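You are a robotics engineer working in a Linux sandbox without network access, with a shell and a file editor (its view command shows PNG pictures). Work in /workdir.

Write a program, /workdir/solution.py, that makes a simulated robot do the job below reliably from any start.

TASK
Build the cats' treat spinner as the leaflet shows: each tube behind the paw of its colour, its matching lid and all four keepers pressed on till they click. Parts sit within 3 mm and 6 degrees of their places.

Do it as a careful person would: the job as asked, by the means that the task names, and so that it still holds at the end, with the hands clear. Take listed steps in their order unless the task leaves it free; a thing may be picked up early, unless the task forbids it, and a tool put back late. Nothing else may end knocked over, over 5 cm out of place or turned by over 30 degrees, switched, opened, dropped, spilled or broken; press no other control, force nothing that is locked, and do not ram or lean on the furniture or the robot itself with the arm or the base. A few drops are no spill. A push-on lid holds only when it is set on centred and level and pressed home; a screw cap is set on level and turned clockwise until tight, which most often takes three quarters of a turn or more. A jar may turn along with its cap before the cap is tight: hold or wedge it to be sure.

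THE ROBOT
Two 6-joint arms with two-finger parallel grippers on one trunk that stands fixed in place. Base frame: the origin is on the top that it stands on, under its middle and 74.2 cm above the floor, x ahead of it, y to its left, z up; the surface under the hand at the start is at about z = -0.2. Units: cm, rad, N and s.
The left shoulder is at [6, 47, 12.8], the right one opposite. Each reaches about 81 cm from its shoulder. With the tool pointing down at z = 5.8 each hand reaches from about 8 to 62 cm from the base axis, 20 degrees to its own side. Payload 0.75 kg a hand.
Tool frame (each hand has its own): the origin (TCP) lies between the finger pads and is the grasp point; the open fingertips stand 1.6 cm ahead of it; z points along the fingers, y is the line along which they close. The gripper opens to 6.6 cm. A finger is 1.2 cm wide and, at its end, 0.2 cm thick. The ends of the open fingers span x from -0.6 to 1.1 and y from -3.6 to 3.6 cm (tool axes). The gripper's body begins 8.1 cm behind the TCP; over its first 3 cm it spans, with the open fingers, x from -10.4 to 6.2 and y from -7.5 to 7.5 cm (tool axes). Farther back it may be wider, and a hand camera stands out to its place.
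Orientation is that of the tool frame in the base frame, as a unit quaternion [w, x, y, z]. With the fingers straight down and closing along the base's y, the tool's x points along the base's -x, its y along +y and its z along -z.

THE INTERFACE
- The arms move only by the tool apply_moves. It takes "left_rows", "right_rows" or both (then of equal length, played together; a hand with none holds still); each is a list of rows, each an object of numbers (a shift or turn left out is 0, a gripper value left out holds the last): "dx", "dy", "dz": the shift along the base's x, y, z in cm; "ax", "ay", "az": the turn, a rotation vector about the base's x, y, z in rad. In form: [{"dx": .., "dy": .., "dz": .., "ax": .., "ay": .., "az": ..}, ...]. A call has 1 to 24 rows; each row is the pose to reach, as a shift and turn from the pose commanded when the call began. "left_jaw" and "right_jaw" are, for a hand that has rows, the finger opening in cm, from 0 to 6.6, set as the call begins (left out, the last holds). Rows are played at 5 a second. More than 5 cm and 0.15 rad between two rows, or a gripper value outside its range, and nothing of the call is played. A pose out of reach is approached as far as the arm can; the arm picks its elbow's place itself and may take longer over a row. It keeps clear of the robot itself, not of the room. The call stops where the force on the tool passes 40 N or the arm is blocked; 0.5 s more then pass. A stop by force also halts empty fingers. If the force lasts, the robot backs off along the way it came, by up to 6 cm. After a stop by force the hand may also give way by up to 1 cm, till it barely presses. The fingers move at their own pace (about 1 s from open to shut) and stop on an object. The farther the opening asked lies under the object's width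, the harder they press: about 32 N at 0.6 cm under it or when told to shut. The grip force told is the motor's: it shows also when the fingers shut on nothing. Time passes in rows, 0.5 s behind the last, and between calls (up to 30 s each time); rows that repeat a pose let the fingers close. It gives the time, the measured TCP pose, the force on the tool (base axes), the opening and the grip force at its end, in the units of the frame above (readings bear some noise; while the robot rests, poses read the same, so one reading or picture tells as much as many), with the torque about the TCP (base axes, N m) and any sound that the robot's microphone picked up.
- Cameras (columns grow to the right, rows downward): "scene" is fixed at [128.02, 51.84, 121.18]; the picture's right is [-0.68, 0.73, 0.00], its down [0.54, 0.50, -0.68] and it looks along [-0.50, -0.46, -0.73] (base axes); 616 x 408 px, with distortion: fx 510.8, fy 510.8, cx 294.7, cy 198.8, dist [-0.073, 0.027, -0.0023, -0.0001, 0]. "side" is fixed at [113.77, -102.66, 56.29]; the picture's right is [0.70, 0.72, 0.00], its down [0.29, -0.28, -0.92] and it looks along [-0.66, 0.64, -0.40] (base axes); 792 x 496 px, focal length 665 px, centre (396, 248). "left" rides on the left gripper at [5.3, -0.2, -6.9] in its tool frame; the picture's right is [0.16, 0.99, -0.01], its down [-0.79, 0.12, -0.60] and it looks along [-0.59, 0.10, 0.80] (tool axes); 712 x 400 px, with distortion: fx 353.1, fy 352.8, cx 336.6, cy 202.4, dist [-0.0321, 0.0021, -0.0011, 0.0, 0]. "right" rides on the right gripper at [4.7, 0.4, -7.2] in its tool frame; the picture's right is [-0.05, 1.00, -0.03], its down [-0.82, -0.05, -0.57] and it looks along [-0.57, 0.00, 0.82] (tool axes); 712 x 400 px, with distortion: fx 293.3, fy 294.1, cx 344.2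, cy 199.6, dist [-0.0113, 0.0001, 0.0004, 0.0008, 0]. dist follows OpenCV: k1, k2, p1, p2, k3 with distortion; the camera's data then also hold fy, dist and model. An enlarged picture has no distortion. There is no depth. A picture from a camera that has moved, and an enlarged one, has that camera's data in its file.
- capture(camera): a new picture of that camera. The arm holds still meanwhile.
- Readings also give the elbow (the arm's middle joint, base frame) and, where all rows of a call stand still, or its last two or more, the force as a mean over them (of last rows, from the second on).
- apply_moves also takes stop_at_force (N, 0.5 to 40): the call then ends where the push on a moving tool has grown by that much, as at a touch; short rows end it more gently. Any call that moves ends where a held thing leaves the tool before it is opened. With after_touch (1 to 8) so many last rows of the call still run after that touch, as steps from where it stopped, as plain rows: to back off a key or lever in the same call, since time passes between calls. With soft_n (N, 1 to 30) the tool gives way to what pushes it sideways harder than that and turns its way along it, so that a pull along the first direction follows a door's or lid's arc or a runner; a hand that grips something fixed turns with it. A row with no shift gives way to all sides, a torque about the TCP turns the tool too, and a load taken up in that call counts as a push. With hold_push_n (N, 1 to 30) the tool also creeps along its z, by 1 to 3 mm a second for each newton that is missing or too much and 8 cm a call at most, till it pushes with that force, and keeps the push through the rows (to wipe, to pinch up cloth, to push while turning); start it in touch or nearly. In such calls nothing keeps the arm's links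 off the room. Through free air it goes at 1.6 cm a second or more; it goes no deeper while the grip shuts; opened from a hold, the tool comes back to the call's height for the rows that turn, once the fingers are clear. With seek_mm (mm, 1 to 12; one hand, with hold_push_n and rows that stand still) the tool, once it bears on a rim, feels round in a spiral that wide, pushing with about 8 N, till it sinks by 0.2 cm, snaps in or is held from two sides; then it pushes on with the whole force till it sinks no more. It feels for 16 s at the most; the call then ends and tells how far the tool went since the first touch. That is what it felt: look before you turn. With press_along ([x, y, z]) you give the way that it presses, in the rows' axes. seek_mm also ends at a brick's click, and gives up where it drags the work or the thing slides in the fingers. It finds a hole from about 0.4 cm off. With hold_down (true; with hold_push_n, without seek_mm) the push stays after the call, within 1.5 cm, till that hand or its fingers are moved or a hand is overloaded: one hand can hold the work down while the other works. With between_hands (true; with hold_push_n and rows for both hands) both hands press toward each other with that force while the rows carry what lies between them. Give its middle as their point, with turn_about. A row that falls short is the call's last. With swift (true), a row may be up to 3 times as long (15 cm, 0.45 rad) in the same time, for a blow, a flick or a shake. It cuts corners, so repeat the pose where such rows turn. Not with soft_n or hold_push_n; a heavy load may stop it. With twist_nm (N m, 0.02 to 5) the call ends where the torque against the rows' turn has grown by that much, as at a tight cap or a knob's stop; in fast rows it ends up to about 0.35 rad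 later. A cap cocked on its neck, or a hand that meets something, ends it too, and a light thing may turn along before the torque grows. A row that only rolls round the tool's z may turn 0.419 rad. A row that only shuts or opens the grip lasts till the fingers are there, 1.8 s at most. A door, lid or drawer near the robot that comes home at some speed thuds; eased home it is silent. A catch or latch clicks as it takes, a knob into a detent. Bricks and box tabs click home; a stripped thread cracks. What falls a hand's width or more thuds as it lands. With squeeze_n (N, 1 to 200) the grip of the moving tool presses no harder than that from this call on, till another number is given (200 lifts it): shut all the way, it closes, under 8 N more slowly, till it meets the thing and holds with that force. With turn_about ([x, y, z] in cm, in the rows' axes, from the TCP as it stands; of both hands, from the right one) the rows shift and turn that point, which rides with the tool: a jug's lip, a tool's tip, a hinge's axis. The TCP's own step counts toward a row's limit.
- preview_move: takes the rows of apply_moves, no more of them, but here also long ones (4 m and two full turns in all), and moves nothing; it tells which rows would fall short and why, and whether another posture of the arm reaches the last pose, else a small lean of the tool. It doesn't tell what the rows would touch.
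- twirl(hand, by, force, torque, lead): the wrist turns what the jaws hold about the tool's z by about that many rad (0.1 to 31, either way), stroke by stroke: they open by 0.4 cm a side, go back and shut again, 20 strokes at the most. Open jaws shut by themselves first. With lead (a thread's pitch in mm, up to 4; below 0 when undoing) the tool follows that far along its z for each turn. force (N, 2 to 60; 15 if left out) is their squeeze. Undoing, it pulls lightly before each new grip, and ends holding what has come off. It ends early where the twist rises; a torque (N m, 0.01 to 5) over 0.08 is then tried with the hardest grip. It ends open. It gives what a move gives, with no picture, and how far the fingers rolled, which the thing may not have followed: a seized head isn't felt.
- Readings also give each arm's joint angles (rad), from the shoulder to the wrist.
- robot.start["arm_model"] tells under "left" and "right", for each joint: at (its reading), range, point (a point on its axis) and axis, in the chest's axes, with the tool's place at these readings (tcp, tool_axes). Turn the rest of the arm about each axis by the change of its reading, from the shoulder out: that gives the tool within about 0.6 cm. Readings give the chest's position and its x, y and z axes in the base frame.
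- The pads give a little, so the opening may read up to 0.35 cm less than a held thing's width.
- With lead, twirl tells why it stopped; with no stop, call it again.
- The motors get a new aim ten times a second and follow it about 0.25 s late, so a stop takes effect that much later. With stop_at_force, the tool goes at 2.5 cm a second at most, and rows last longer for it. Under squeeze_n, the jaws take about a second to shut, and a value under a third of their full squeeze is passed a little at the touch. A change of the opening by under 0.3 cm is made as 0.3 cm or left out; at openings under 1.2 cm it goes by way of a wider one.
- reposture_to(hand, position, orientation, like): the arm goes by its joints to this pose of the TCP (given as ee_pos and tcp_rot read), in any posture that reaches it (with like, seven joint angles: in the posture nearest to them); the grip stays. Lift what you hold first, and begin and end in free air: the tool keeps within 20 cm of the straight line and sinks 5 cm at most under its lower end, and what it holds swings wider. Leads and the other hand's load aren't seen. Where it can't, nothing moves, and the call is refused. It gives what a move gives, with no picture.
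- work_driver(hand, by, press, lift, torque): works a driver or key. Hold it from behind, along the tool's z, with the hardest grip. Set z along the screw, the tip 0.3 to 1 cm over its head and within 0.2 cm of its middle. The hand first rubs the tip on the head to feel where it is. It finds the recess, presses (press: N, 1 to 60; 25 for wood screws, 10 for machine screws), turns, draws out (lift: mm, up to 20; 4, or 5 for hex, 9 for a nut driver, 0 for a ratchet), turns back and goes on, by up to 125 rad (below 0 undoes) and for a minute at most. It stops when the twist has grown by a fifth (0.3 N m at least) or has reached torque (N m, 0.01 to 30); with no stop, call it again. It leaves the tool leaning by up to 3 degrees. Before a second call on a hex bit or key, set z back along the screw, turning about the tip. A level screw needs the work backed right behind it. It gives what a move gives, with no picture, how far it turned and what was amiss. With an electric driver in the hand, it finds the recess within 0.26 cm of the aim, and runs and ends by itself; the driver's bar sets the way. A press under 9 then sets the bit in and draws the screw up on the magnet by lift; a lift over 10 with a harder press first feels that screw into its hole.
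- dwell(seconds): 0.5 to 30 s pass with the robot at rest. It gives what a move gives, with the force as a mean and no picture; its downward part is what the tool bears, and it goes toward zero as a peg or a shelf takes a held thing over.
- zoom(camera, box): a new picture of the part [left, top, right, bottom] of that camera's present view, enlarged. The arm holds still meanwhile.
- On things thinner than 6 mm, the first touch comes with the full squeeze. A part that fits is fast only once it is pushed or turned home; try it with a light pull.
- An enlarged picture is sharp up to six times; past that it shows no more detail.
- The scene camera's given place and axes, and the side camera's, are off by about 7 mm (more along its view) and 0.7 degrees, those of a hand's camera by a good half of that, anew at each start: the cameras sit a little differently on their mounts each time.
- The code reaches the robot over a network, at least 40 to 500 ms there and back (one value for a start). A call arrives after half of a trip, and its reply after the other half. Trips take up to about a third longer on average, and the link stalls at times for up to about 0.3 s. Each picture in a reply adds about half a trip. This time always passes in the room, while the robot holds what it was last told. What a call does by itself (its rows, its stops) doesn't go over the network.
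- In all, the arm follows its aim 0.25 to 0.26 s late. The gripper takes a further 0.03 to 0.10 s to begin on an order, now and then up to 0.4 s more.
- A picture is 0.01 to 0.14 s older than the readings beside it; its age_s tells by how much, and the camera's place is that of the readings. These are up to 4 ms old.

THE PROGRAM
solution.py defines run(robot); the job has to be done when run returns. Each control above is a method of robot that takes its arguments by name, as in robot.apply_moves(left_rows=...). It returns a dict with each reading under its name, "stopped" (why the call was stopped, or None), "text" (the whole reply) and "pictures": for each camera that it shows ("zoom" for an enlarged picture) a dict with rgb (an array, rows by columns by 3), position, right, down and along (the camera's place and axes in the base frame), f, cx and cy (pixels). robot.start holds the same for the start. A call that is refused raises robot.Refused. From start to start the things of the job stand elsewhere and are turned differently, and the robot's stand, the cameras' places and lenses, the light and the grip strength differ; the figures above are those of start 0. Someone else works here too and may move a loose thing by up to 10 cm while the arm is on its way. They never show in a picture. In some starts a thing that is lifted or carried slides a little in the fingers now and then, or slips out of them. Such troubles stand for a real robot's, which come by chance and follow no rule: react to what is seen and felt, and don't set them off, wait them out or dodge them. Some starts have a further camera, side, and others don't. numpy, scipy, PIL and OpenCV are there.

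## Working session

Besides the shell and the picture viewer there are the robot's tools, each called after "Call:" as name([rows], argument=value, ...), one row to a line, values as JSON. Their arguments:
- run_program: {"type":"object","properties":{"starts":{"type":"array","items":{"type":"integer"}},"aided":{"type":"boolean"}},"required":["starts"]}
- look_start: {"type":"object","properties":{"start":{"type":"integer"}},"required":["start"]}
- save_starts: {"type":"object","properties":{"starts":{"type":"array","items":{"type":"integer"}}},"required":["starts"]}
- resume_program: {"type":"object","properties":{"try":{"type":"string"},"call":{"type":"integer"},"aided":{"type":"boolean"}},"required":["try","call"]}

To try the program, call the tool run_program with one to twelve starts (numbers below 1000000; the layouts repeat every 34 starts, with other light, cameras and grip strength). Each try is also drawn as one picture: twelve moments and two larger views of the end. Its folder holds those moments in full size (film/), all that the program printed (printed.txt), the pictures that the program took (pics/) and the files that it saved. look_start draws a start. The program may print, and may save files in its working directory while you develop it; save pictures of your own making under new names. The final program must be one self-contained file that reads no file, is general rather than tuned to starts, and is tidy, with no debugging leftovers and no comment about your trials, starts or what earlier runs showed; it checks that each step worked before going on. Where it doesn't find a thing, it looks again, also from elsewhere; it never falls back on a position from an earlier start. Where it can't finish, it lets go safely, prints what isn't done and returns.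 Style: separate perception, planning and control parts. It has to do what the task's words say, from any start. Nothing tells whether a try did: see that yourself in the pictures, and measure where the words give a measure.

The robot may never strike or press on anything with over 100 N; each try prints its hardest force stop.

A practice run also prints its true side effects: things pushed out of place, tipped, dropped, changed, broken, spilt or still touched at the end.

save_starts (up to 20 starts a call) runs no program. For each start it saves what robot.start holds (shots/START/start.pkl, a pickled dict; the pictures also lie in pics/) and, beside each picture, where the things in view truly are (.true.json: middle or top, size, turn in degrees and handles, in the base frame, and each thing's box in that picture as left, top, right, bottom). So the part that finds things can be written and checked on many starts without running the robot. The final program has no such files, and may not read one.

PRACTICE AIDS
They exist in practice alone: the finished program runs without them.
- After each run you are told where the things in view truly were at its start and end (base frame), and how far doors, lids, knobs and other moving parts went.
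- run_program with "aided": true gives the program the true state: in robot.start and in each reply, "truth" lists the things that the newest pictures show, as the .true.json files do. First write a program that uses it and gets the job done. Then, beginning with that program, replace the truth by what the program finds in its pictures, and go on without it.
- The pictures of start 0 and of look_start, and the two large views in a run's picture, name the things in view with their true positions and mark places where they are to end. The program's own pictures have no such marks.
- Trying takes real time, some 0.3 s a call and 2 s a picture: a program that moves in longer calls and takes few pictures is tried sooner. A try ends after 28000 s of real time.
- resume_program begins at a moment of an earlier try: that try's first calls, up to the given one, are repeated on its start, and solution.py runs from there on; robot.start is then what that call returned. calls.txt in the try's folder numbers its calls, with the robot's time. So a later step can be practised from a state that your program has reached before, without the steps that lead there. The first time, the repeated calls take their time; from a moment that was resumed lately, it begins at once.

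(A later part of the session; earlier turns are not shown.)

View /workdir/view/a.png

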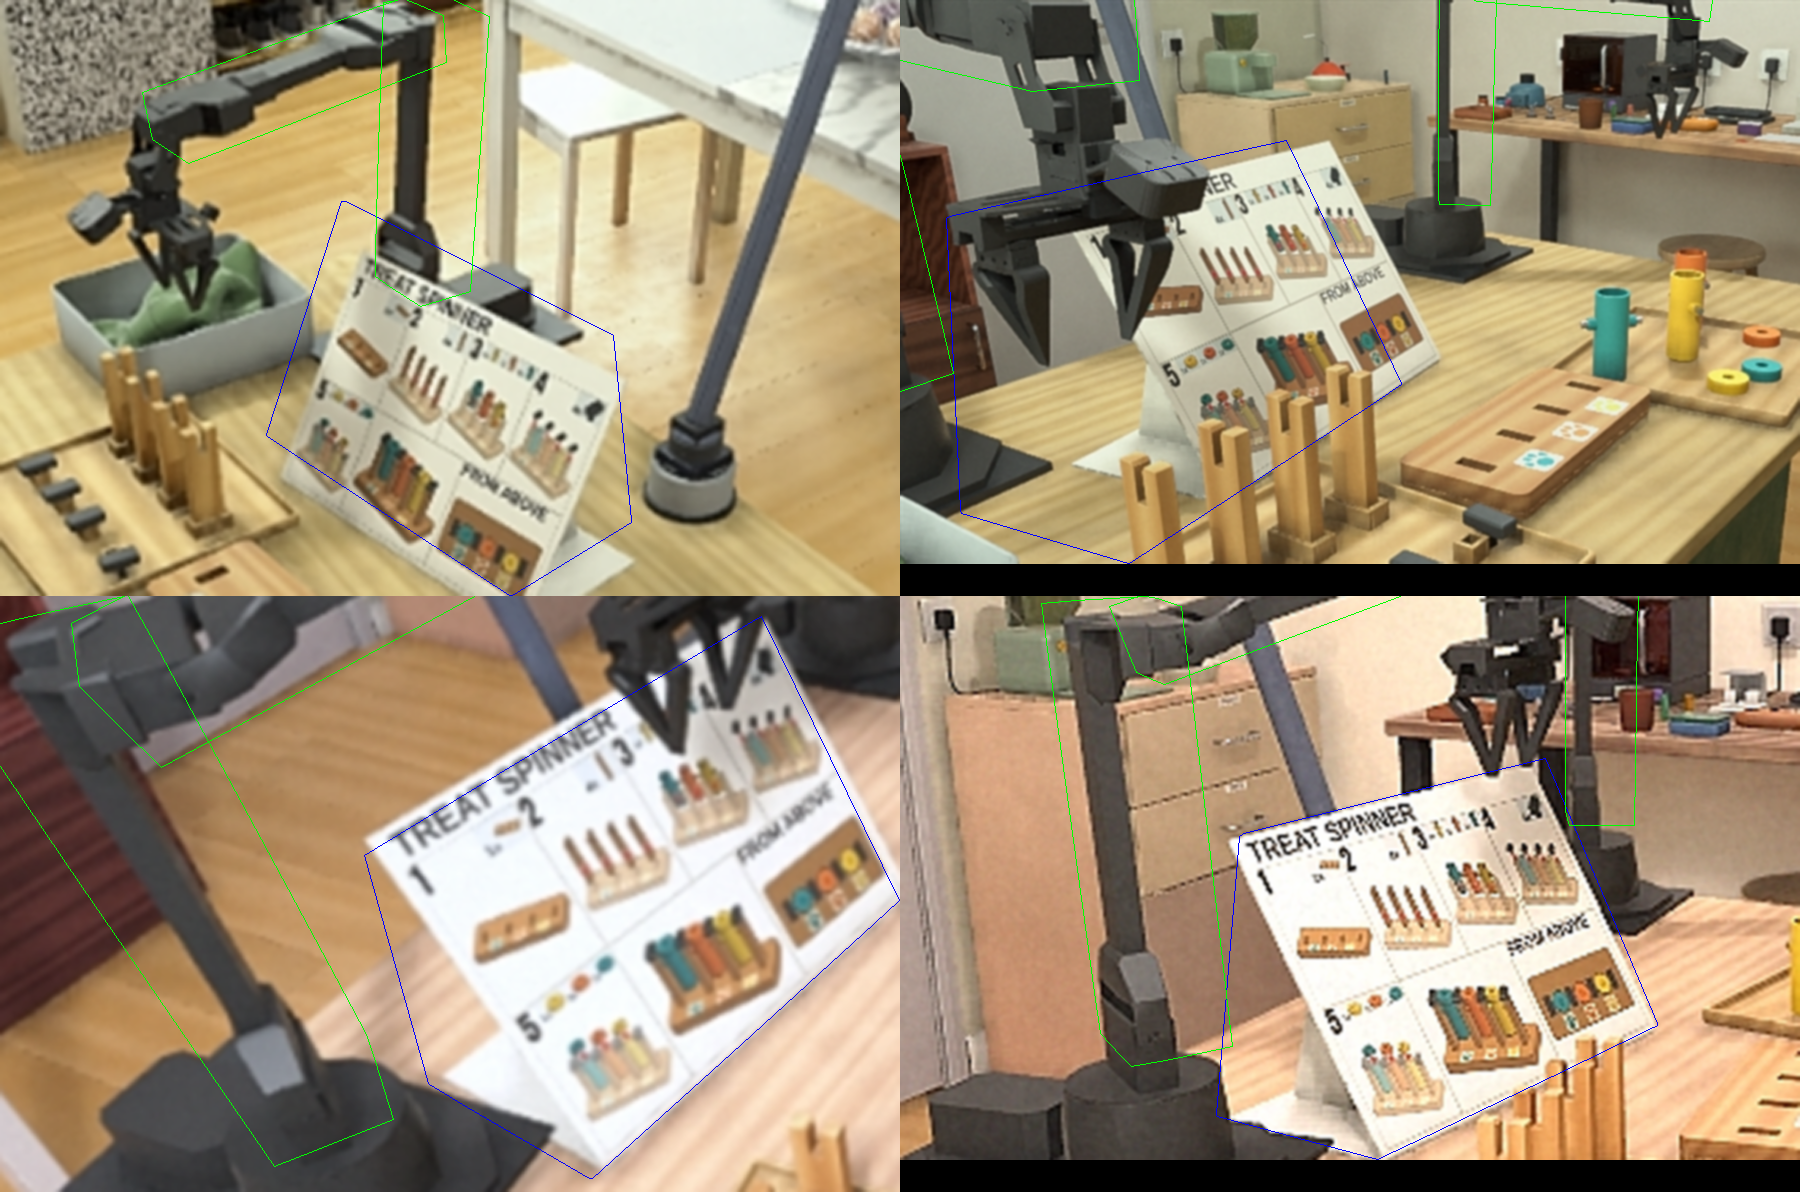

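```bash
cd /workdir; ls; ls src dev; wc -l src/*; cat src/00_head* src/10_geo* src/15_kin* src/20_shapes*
```

```text
data
dev
pics
runs
shots
solution.py
src
start0
view
dev:
DEV.py
__pycache__
armerr.py
armfit.py
build.py
built.py
dims.py
dims2.py
dims3.py
ed.py
exp.py
fake.py
kin0.py
lib.py
load.py
log
mont.py
off.py
plot.py
t_board.py
t_plan.py
t_quant.py
t_survey.py
t_tray.py
truth.py

src:
00_head.py
10_geometry.py
15_kinematics.py
20_shapes.py
30_vision.py
35_robot_model.py
40_scene.py
50_planning.py
60_drive.py
70_skills.py
80_job.py
   15 src/00_head.py
  252 src/10_geometry.py
   64 src/15_kinematics.py
  188 src/20_shapes.py
  277 src/30_vision.py
  150 src/35_robot_model.py
  289 src/40_scene.py
  403 src/50_planning.py
  130 src/60_drive.py
  184 src/70_skills.py
   68 src/80_job.py
 2020 total
"""Builds the cats' treat spinner in the leaflet's order: uprights, tubes, keepers, lids.

Perception fits edge models of the parts to the pictures of all cameras. Planning picks
a hand, a grasp and a free way for each part. Control guides the part by sight until it
is over its seat, then feels it in and presses it home. Units are cm, rad, N and s.
"""
import copy
import itertools
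from dataclasses import dataclass

import cv2
import numpy as np
from scipy.ndimage import gaussian_filter1d
from scipy.spatial import ConvexHull
from scipy.spatial.transform import Rotation
# ======================================================================================
# Geometry
# ======================================================================================

X, Y, Z = np.eye(3)
DEG = np.pi / 180


def unit(vectors):
    return vectors / np.maximum(np.linalg.norm(vectors, axis=-1, keepdims=True), 1e-9)


def length(vectors):
    return np.linalg.norm(vectors, axis=-1)


def dots(a, b):
    return np.sum(a * b, axis=-1)


def wrap(angle, period=2 * np.pi):
    return (angle + period / 2) % period - period / 2


def ramp(value, zero, one):
    return np.clip((value - zero) / (one - zero), 0, 1)


def turn(vector):
    return cv2.Rodrigues(np.asarray(vector, float))[0]


def turn_vector(matrix):
    return Rotation.from_matrix(matrix).as_rotvec()


def pose(place=(0, 0, 0), axes=None):
    result = np.eye(4)
    result[:3, 3] = place
    if axes is not None:
        result[:3, :3] = axes
    return result


def inverse(frame):
    return pose(-frame[:3, :3].T @ frame[:3, 3], frame[:3, :3].T)


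def shifted(frame, shift):
    return pose(frame[:3, 3] + shift, frame[:3, :3])


def carry(frame, points):
    return np.asarray(points) @ frame[:3, :3].T + frame[:3, 3]


def from_twist(twist):
    return pose(twist[:3], turn(twist[3:6]))


def to_twist(frame):
    return np.r_[frame[:3, 3], turn_vector(frame[:3, :3])]


def difference(start, end):
    """The shift and turn, in base axes, that lead from one pose to another."""
    return np.r_[end[:3, 3] - start[:3, 3], turn_vector(end[:3, :3] @ start[:3, :3].T)]


def moved(frame, step):
    return pose(frame[:3, 3] + step[:3], turn(step[3:]) @ frame[:3, :3])


def heading(vector):
    return np.arctan2(vector[1], vector[0])


def lean(frame):
    return np.arccos(np.clip(frame[2, 2], -1, 1))


class Shape:
    """A rigid thing as convex solids and as short pieces of the edges that show on it.

    A piece of edge has a point, a direction, the normals of the two faces that meet in
    it, the radius with which it is rounded, its length, a weight and the thing's tone.
    """

    def __init__(self, tone, step):
        self.tone, self.step = tone, step
        self.pieces, self.solids, self.skin = [], [], []

    def piece(self, point, along, faces, size, radius=0.0, weight=1.0, tone=None):
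        tone = TONES.index(tone or self.tone)
        self.pieces.append(np.r_[point, along, faces[0], faces[1], radius, size, weight, tone])

    def line(self, start, end, faces, step=None, **style):
        start, span = np.array(start, float), np.subtract(end, start)
        count = max(1, round(length(span) / (step or self.step)))
        for share in (np.arange(count) + 0.5) / count:
            self.piece(start + share * span, unit(span), faces, length(span) / count, **style)

    def ring(self, centre, axis, radius, hole=False, arc=(0, 2 * np.pi), **style):
        """The rim of a disc or of a hole that faces along the axis."""
        first = X if abs(axis[0]) < 0.5 else Y
        second = np.cross(np.abs(axis), first)
        span = arc[1] - arc[0]
        count = max(round(span * radius / self.step), round(span * 1.6))
        for angle in arc[0] + span * (np.arange(count) + 0.5) / count:
            out = np.cos(angle) * first + np.sin(angle) * second
            self.piece(centre + radius * out, np.cross(axis, out), (axis, -out if hole else out),
                       span * radius / count, **style)

    def outline(self, centre, size, corner=0.0, kind="rim", up=Z, **style):
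        """A level rectangle with round corners: a rim, the rim of a hole or a print."""
        centre, half = np.array(centre, float), np.r_[size, 0] / 2
        for out in (X, Y, -X, -Y):
            along = np.cross(Z, out)
            reach = along * (abs(along @ half) - corner)
            side = {"rim": out, "hole": -out, "print": 0.01 * out - up}[kind]
            self.line(centre + out * half - reach, centre + out * half + reach, (up, side), **style)
            if corner and kind == "rim" and "radius" not in style:
                arc = (heading(out), heading(out) + np.pi / 2)
                self.ring(centre + (out + along) * (half - corner), up, corner, arc=arc, **style)

    def block(self, centre, size, axes=np.eye(3)):
        """A solid box without edges."""
        normals = np.r_[axes.T, -axes.T]
        self.solids.append(np.c_[normals, normals @ centre + np.tile(size, 2) / 2])
        grid = [np.linspace(-side / 2, side / 2, 2 + int(side / (3 * self.step))) for side in size]
        self.skin.extend(centre + axes @ point for point in itertools.product(*grid))

    def hull(self, corners):
        """A convex solid without edges."""
        hull = ConvexHull(corners)
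        self.solids.append(np.unique(hull.equations.round(6), axis=0) * (1, 1, 1, -1))
        self.skin.extend(np.array(corners, float))

    def box(self, centre, size, radius=0.0, **style):
        self.block(centre, np.array(size) - 0.6 * radius)
        half = np.array(size) / 2 - radius
        for along, first, second in ((X, Y, Z), (Y, Z, X), (Z, X, Y)):
            for a, b in itertools.product((first, -first), (second, -second)):
                middle = centre + (a + b) * half
                self.line(middle - along * half, middle + along * half, (a, b),
                          radius=radius, **style)

    def cylinder(self, start, end, radius, rims=(True, True), **style):
        start, end = np.array(start, float), np.array(end, float)
        axis = unit(end - start)
        first = X if abs(axis[0]) < 0.5 else Y
        round_about = np.array([turn(axis * k * np.pi / 6) @ first for k in range(12)])
        for k in range(0, 12, 3):
            self.line(start, end, (round_about[k], round_about[k - 3]), radius=radius, **style)
        for shown, centre, out in zip(rims, (start, end), (-axis, axis)):
            if shown:
                self.ring(centre, out, radius, **style)
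        walls = np.c_[round_about, round_about @ start + 0.975 * radius]
        self.solids.append(np.r_[walls, [np.r_[axis, axis @ end], np.r_[-axis, -axis @ start]]])
        for centre in np.linspace(start, end, 2 + int(length(end - start) / 2)):
            self.skin.extend(centre + radius * round_about[::1 if radius > 1 else 3])

    def finish(self):
        self.pieces = np.array(self.pieces).reshape(-1, 16)
        self.first_planes = np.cumsum([0] + [len(solid) for solid in self.solids[:-1]])
        self.planes = np.vstack(self.solids)
        self.skin = np.array(self.skin)
        self.low, self.high = self.skin.min(axis=0), self.skin.max(axis=0)
        return self

    def distance(self, points):
        """A lower bound on how far the points lie outside the thing."""
        gaps = points @ self.planes[:, :3].T - self.planes[:, 3]
        return np.maximum.reduceat(gaps, self.first_planes, axis=-1).min(axis=-1)

    def hides(self, points, eye, margin):
        """Which of the points the thing, grown by the margin, hides from the eye."""
        gaps = self.planes[:, 3] + margin - points @ self.planes[:, :3].T
        rates = (eye - points) @ self.planes[:, :3].T
        shares = gaps / np.where(np.abs(rates) < 1e-9, 1e-9, rates)
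        enter = np.maximum.reduceat(np.where(rates < 0, shares, 0), self.first_planes, axis=1)
        leave = np.minimum.reduceat(np.where(rates < 0, 1, shares), self.first_planes, axis=1)
        return np.any(np.maximum(enter, 0) < np.minimum(leave, 1), axis=1)


class Frame:
    """A pose within a parent frame, with what is believed of it ahead of the next look.

    The belief is a mean and a covariance over shift, turn (own axes) and relative size.
    """

    def __init__(self, local=None, parent=None):
        self.parent, self.size = parent, 1.0
        self.believe(np.eye(4) if local is None else local, 0, 0)

    def believe(self, local, shift, twist, size=0.0):
        """Sets the pose; the spreads of its shift and turn are given in the parent's axes."""
        self.local, self.mean, self.mean_size = local.copy(), local.copy(), self.size
        self.cov = np.zeros((7, 7))
        for first, spread in ((0, shift), (3, twist)):
            root = local[:3, :3].T * spread
            self.cov[first:first + 3, first:first + 3] = root @ root.T
        self.cov[6, 6] = size ** 2
        self.cov += 1e-12 * np.eye(7)
        self.fitted_cov = self.cov.copy()

    def attach(self, parent, world):
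        self.parent = parent
        self.believe(inverse(parent.world) @ world, 0, 0)

    def nudge(self, step):
        self.local = self.local @ from_twist(step)
        self.size *= np.exp(step[6])

    def offset(self):
        return np.r_[to_twist(inverse(self.mean) @ self.local), np.log(self.size / self.mean_size)]

    def lineage(self):
        return [self] + (self.parent.lineage() if self.parent else [])

    @property
    def world(self):
        return self.parent.world @ self.local if self.parent else self.local

    @property
    def place(self):
        return self.world[:3, 3]


class Body(Frame):
    """A frame with a shape. Its margin is how much it is grown where it hides others."""

    def __init__(self, kind, shape, local=None, parent=None, size=1.0, margin=-0.04):
        super().__init__(local, parent)
        self.kind, self.shape, self.margin = kind, shape, margin
        self.size = self.mean_size = size

    @property
    def centre(self):
        return carry(self.world, self.size * (self.shape.low + self.shape.high) / 2)

    def skin(self):
        return carry(self.world, self.size * self.shape.skin)

    def own(self, points):
        return carry(inverse(self.world), points) / self.size

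    def distance(self, points):
        return self.size * self.shape.distance(self.own(points))

    def hides(self, points, eye):
        return self.shape.hides(self.own(points), self.own(eye), self.margin)
# ======================================================================================
# Kinematics
# ======================================================================================

SHOULDERS = {"left": np.array([6, 47, 12.81]), "right": np.array([6, -47, 12.81])}
WORK_CENTRE = 50 * X
READING_SIGNS = {"left": np.array([-1, 1, 1, -1, 1, -1]), "right": np.ones(6)}
LINKS = ((Z, 0 * Z), (Y, 5.955 * X + 30 * Z), (Y, 30 * Z), (Z, 0 * Z), (Y, 0 * Z), (Z, 19.977 * Z))
LEVERS = np.array([55, 55, 40, 20, 22, 12])
JOINT_RANGES = np.array([[-3.0, -1.75, 0.45, -3.0, 0.2, -3.0], [3.0, 1.21, 3.0, 3.0, 2.15, 3.0]])


def turns(axis, angles):
    cross, angles = np.cross(np.eye(3), axis), np.asarray(angles)[..., None, None]
    return np.eye(3) + np.sin(angles) * cross + (1 - np.cos(angles)) * (cross @ cross)


def link_poses(side, joints):
    """The pose of each link's far end, for one set of joint angles or for many."""
    frame, frames = pose(SHOULDERS[side]), []
    for (axis, span), angles in zip(LINKS, np.moveaxis(joints, -1, 0)):
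        link = np.tile(np.eye(4), np.shape(angles) + (1, 1))
        link[..., :3, :3] = turns(axis, angles)
        frame = frame @ link @ pose(span)
        frames.append(frame)
    return frames


def tool_pose(side, joints):
    return link_poses(side, joints)[-1]


def joint_rates(side, joints, point):
    """How a point of the hand shifts, and how the hand turns, with each joint."""
    frames = link_poses(side, joints)
    axes = np.array([frame[:3, :3] @ axis for frame, (axis, _) in zip(frames, LINKS)])
    pivots = np.array([carry(frame, -span) for frame, (_, span) in zip(frames, LINKS)])
    return np.c_[np.cross(axes, point - pivots), axes].T


def solve_joints(side, tools):
    """Joint angles for tool poses, with the elbow up; a pose too far off stretches the arm."""
    upper, fore, hand = (length(LINKS[k][1]) for k in (1, 2, 5))
    crook = np.arctan2(LINKS[1][1][0], LINKS[1][1][2])
    x, y, z = np.moveaxis(tools[..., :3, 3] - hand * tools[..., :3, 2] - SHOULDERS[side], -1, 0)
    cosine = (x * x + y * y + z * z - upper ** 2 - fore ** 2) / (2 * upper * fore)
    bend, waist = np.arccos(np.clip(cosine, -1, 1)), np.arctan2(y, x)
    pitch = (np.arctan2(np.hypot(x, y), z)
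             - np.arctan2(fore * np.sin(bend), upper + fore * np.cos(bend)))
    wrist = turns(Y, -pitch - bend) @ turns(Z, -waist) @ tools[..., :3, :3]
    return np.stack([waist, pitch - crook, bend + crook,
                     np.arctan2(wrist[..., 1, 2], wrist[..., 0, 2]),
                     np.arccos(np.clip(wrist[..., 2, 2], -1, 1)),
                     np.arctan2(wrist[..., 2, 1], -wrist[..., 2, 0])], axis=-1)


def joint_room(joints):
    """How far the joint that is nearest to an end of its range still is from it."""
    return np.minimum(joints - JOINT_RANGES[0], JOINT_RANGES[1] - joints).min(axis=-1)


def tilted_tool(place, azimuth, tilt):
    """A tool pose whose fingers point down and, by the tilt, toward the azimuth."""
    return pose(place, turns(Z, azimuth) @ turns(Y, np.pi - tilt))
# ======================================================================================
# The things: their shapes at size 1 (the kit's true size is measured on the board)
# ======================================================================================

COLOURS = ("teal", "orange", "yellow")
TONES = ("any", "dark", "pale", "wood") + COLOURS
HUES = {  # middle of the hue and half its width in degrees, least saturation
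    "wood": (30, 22, 0.25), "teal": (180, 28, 0.35), "orange": (20, 14, 0.45),
    "yellow": (55, 13, 0.45)}

BOARD_SIZE, BOARD_TOP, SOCKET_FLOOR, PITCH, PAW_ROW = (27.0, 13.0), 2.6, 0.86, 7.0, -4.28
UPRIGHT_SIZE, SLOT_WIDTH, SLOT_DEPTH = (1.4, 3.6, 13.0), 0.95, 2.8
TUBE_RADIUS, TUBE_HEIGHT, AXLE_HEIGHT, PIN_RADIUS = 1.85, 10.0, 6.6, 0.4
CAP_SIZE, TONGUE_SIZE = (2.0, 4.2, 1.3), (1.2, 0.84, 1.6)
LID_RADIUS, LID_HEIGHT, LID_DEPTH = 2.23, 1.3, 0.95
TRAY_SIDE, TRAY_FLOOR = 29.0, 0.53


def board_shape():
    shape = Shape("wood", 0.6)
    for cut in ((0, 2, 0), (2, 0, 0), (0.8, 0.8, 0)):
        shape.block(Z * BOARD_TOP / 2, np.r_[BOARD_SIZE, BOARD_TOP] - cut)
    shape.outline(Z * BOARD_TOP, BOARD_SIZE, 1.3)
    for k in range(4):
        shape.outline(((k - 1.5) * PITCH, 0, BOARD_TOP), (1.5, 3.67), kind="hole", step=0.45)
    for k in range(3):
        shape.outline(((k - 1) * PITCH, PAW_ROW, BOARD_TOP + 0.02), (3.46, 3.46), 0.4,
                      kind="print", tone="pale")
    return shape.finish()


def upright_shape():
    """The origin is under the foot; x runs through the slot."""
    shape = Shape("wood", 0.45)
    thick, wide, high = UPRIGHT_SIZE
    floor, bevel, prong = high - SLOT_DEPTH, 0.18, (wide - SLOT_WIDTH) / 2
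    shape.block(Z * floor / 2, (thick, wide, floor))
    shape.outline((0, 0, 0), (thick, wide), up=-Z)
    for face in (X, -X):
        bottom = face * thick / 2 + Z * floor
        shape.line(bottom - Y * SLOT_WIDTH / 2, bottom + Y * SLOT_WIDTH / 2, (face, Z), step=0.3)
    for end in (Y, -Y):
        shape.block(end * (wide - prong) / 2 + Z * (floor + SLOT_DEPTH / 2 - 0.05),
                    (thick, prong, SLOT_DEPTH - 0.1))
        outer, inner = end * wide / 2 + Z * high, end * (SLOT_WIDTH / 2 + bevel) + Z * high
        shape.line(outer - X * thick / 2, outer + X * thick / 2, (end, Z), step=0.3)
        shape.line(inner - X * thick / 2, inner + X * thick / 2, (Z, unit(Z - end)), weight=0.5)
        for face in (X, -X):
            corner = face * (thick / 2 - 0.05) + end * (wide / 2 - 0.05)
            shape.line(corner, corner + Z * high, (face, end), radius=0.05)
            cheek = face * thick / 2 + end * SLOT_WIDTH / 2
            shape.line(cheek + Z * floor, cheek + Z * (high - bevel), (face, -end))
            shape.line(inner + face * thick / 2, outer + face * thick / 2, (face, Z), step=0.3)
    return shape.finish()


def tube_shape(colour):
    """The origin is in the middle of the axle, which runs along x."""
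    shape = Shape(colour, 0.45)
    mouth = Z * (TUBE_HEIGHT - AXLE_HEIGHT)
    shape.cylinder(-Z * AXLE_HEIGHT, mouth, TUBE_RADIUS)
    shape.ring(mouth, Z, 1.55, hole=True)
    shape.step = 0.28
    for out in (X, -X):
        shape.cylinder(out * TUBE_RADIUS, out * 2.65, 0.7, (False, True))
        shape.cylinder(out * 2.65, out * 3.45, PIN_RADIUS, (False, True), tone="any")
    return shape.finish()


def keeper_shape():
    """The origin is where the tongue leaves the cap; y runs along the cap."""
    shape = Shape("dark", 0.3)
    shape.box(Z * CAP_SIZE[2] / 2, CAP_SIZE, 0.32)
    shape.box(-Z * (TONGUE_SIZE[2] / 2 - 0.15), np.add(TONGUE_SIZE, 0.3 * Z), 0.2)
    return shape.finish()


def lid_shape(colour):
    """The origin is in the middle of the open underside."""
    shape = Shape(colour, 0.4)
    shape.cylinder((0, 0, 0), Z * (LID_HEIGHT - 0.08), LID_RADIUS, (False, False))
    shape.ring(Z * 0.02, -Z, LID_RADIUS - 0.05)
    shape.ring(Z * (LID_HEIGHT - 0.02), Z, LID_RADIUS - 0.05)
    shape.ring(Z * LID_HEIGHT, Z, 0.63, hole=True)
    shape.ring(Z * 0, -Z, 1.98, hole=True)
    return shape.finish()


def tray_shape(holders):
    shape, side = Shape("wood", 1.2), TRAY_SIDE
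    shape.block(Z * (TRAY_FLOOR - 0.1) / 2, (side - 0.3, side - 0.3, TRAY_FLOOR - 0.1))
    for out in (X, Y, -X, -Y):
        along = np.cross(Z, out)
        crest, half = out * (side / 2 - 0.28) + Z * 1.2, along * (side / 2 - 1)
        shape.block(out * (side / 2 - 0.28) + Z * 0.7, np.abs(0.4 * out + side * along) + Z * 1.4)
        for face in (out, -out):
            shape.line(crest - half, crest + half, (Z, face), radius=0.28, weight=0.25)
    if holders:
        for y in (-9.6, -3.2, 3.2, 9.6):
            for x, size in ((-5.55, (4.6, 2.4, 1.8)), (5.97, (1.9, 2.2, 1.6))):
                shape.box(np.array([x, y, 0.5 + size[2] / 2]), size, 0.1, weight=0.25)
    return shape.finish()


def leaflet_shape():
    """The origin is under the middle of the front edge; the leaflet faces along x."""
    shape = Shape("pale", 2.0)
    rise = np.array([-12.6, 0, 25.2])
    up, front = unit(rise), unit(np.cross(Y, rise))
    shape.block(rise / 2 - 0.25 * front, (0.5, 40, length(rise)), np.c_[front, Y, up])
    shape.block(np.array([-9.2, 0, 0.1]), (18.4, 40, 0.2))
    shape.line(rise - 20 * Y, rise + 20 * Y, (front, 0.01 * up - front))
    shape.line(0.2 * Z - 20 * Y, 0.2 * Z + 20 * Y, (front, -0.01 * up - front))
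    for out in (Y, -Y):
        shape.line(20 * out, 20 * out + rise, (front, 0.01 * out - front))
    return shape.finish()


def basket_shape():
    shape = Shape("pale", 2.0)
    shape.block(Z * 5.5, (31, 23, 11))
    shape.outline(Z * 11, (31, 23), 2.5, kind="print")
    shape.outline(Z * 0.3, (31.2, 23.2), 2.5, up=-Z, radius=0.0, weight=0.5)
    return shape.finish()


FINGER_TIP, WIDEST = 1.6, 6.6
PAD = 1.0 * Z


def finger_shape(side):
    """In tool axes, with the origin moved along y to the fingertip's inner face."""
    shape = Shape("dark", 0.25)
    mirror = np.array([1, side, 1])
    sections = (  # z, then x near the camera, x away from it and y of the inner and outer face
        (FINGER_TIP, (0.5, -0.5, 0.0), (0.5, -0.5, 0.15)),
        (-3.4, (2.05, -2.33, 0.5), (1.52, -2.0, 2.35)),
        (-4.9, (2.85, -2.85, 0.65), (2.75, -2.8, 2.8)),
        (-6.1, (2.8, -2.85, 0.75), (2.8, -2.85, 2.85)),
        (-7.6, (2.1, -2.1, 0.75), (2.1, -2.1, 2.85)))
    loops = [np.array([(face[k], face[2], z) for k in (0, 1) for face in faces]) * mirror
             for z, *faces in sections]
    for front, back in zip(loops, loops[1:]):
        shape.hull(np.r_[front, back])
    between = np.linspace(loops[0], loops[1], 7)
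    shape.skin.extend(between[1:-1].reshape(-1, 3))
    near_in, near_out, far_in, _ = loops[0]
    shape.line(near_out, between[4, 1], (unit(X + 0.3 * Z), unit(side * Y + 0.45 * Z)))
    shape.line(far_in, between[5, 2], (unit(0.3 * Z - X), -side * Y))
    shape.line(far_in, near_in, (Z, -side * Y), step=0.15)
    shape.line(near_in, near_out, (Z, X), step=0.1)
    return shape.finish()


def palm_shape(lens):
    """The rail, the housings, the wrist and the hand camera behind its lens, in tool axes."""
    shape = Shape("dark", 0.55)
    for centre, size in (((0, 0, -9.1), (4.4, 15, 3)), ((-0.6, 0, -12.2), (6, 5.4, 4)),
                         ((-7, 0, -12), (7, 5.4, 4.4)), ((0, 0, -18), (5.4, 5.6, 8))):
        shape.block(np.array(centre, float), size)
    shape.block(carry(lens, -1.45 * Z), (1.7, 1.7, 1.7), lens[:3, :3])
    return shape.finish()


def link_shape(centre, size):
    shape = Shape("dark", 1.2)
    shape.block(np.array(centre, float), size)
    return shape.finish()


LINK_SHAPES = {1: link_shape((-4, 0, -15), (8, 10, 35)), 2: link_shape((0, 0, -15), (5.5, 8, 35))}


def rest(height, axis=X, angle=0):
    return pose(height * Z, turn(axis * angle * DEG))


RESTS = {  # how each kind of part can lie on a level floor; the first is its way up in the spinner
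    "upright": [rest(0), rest(0.7, Y, 90), rest(1.8, X, 90)],
    "tube": [rest(AXLE_HEIGHT), rest(TUBE_RADIUS, X, 90), rest(TUBE_HEIGHT - AXLE_HEIGHT, X, 180)],
    "keeper": [rest(TONGUE_SIZE[2]), rest(1.0, Y, 90), rest(1.35, X, 45), rest(1.3, X, 180),
               rest(2.1, X, 90)],
    "lid": [rest(0), rest(LID_HEIGHT, X, 180)]}
SYMMETRY = {"board": 1, "upright": 2, "tube": 2, "keeper": 2, "lid": 24}
KIT = {  # kind, shape and number of the parts that are laid out on each side of the board
    "right": [("upright", upright_shape(), 4), ("keeper", keeper_shape(), 4)],
    "left": [(kind, shape(colour), 1) for kind, shape in (("tube", tube_shape), ("lid", lid_shape))
             for colour in COLOURS]}
```

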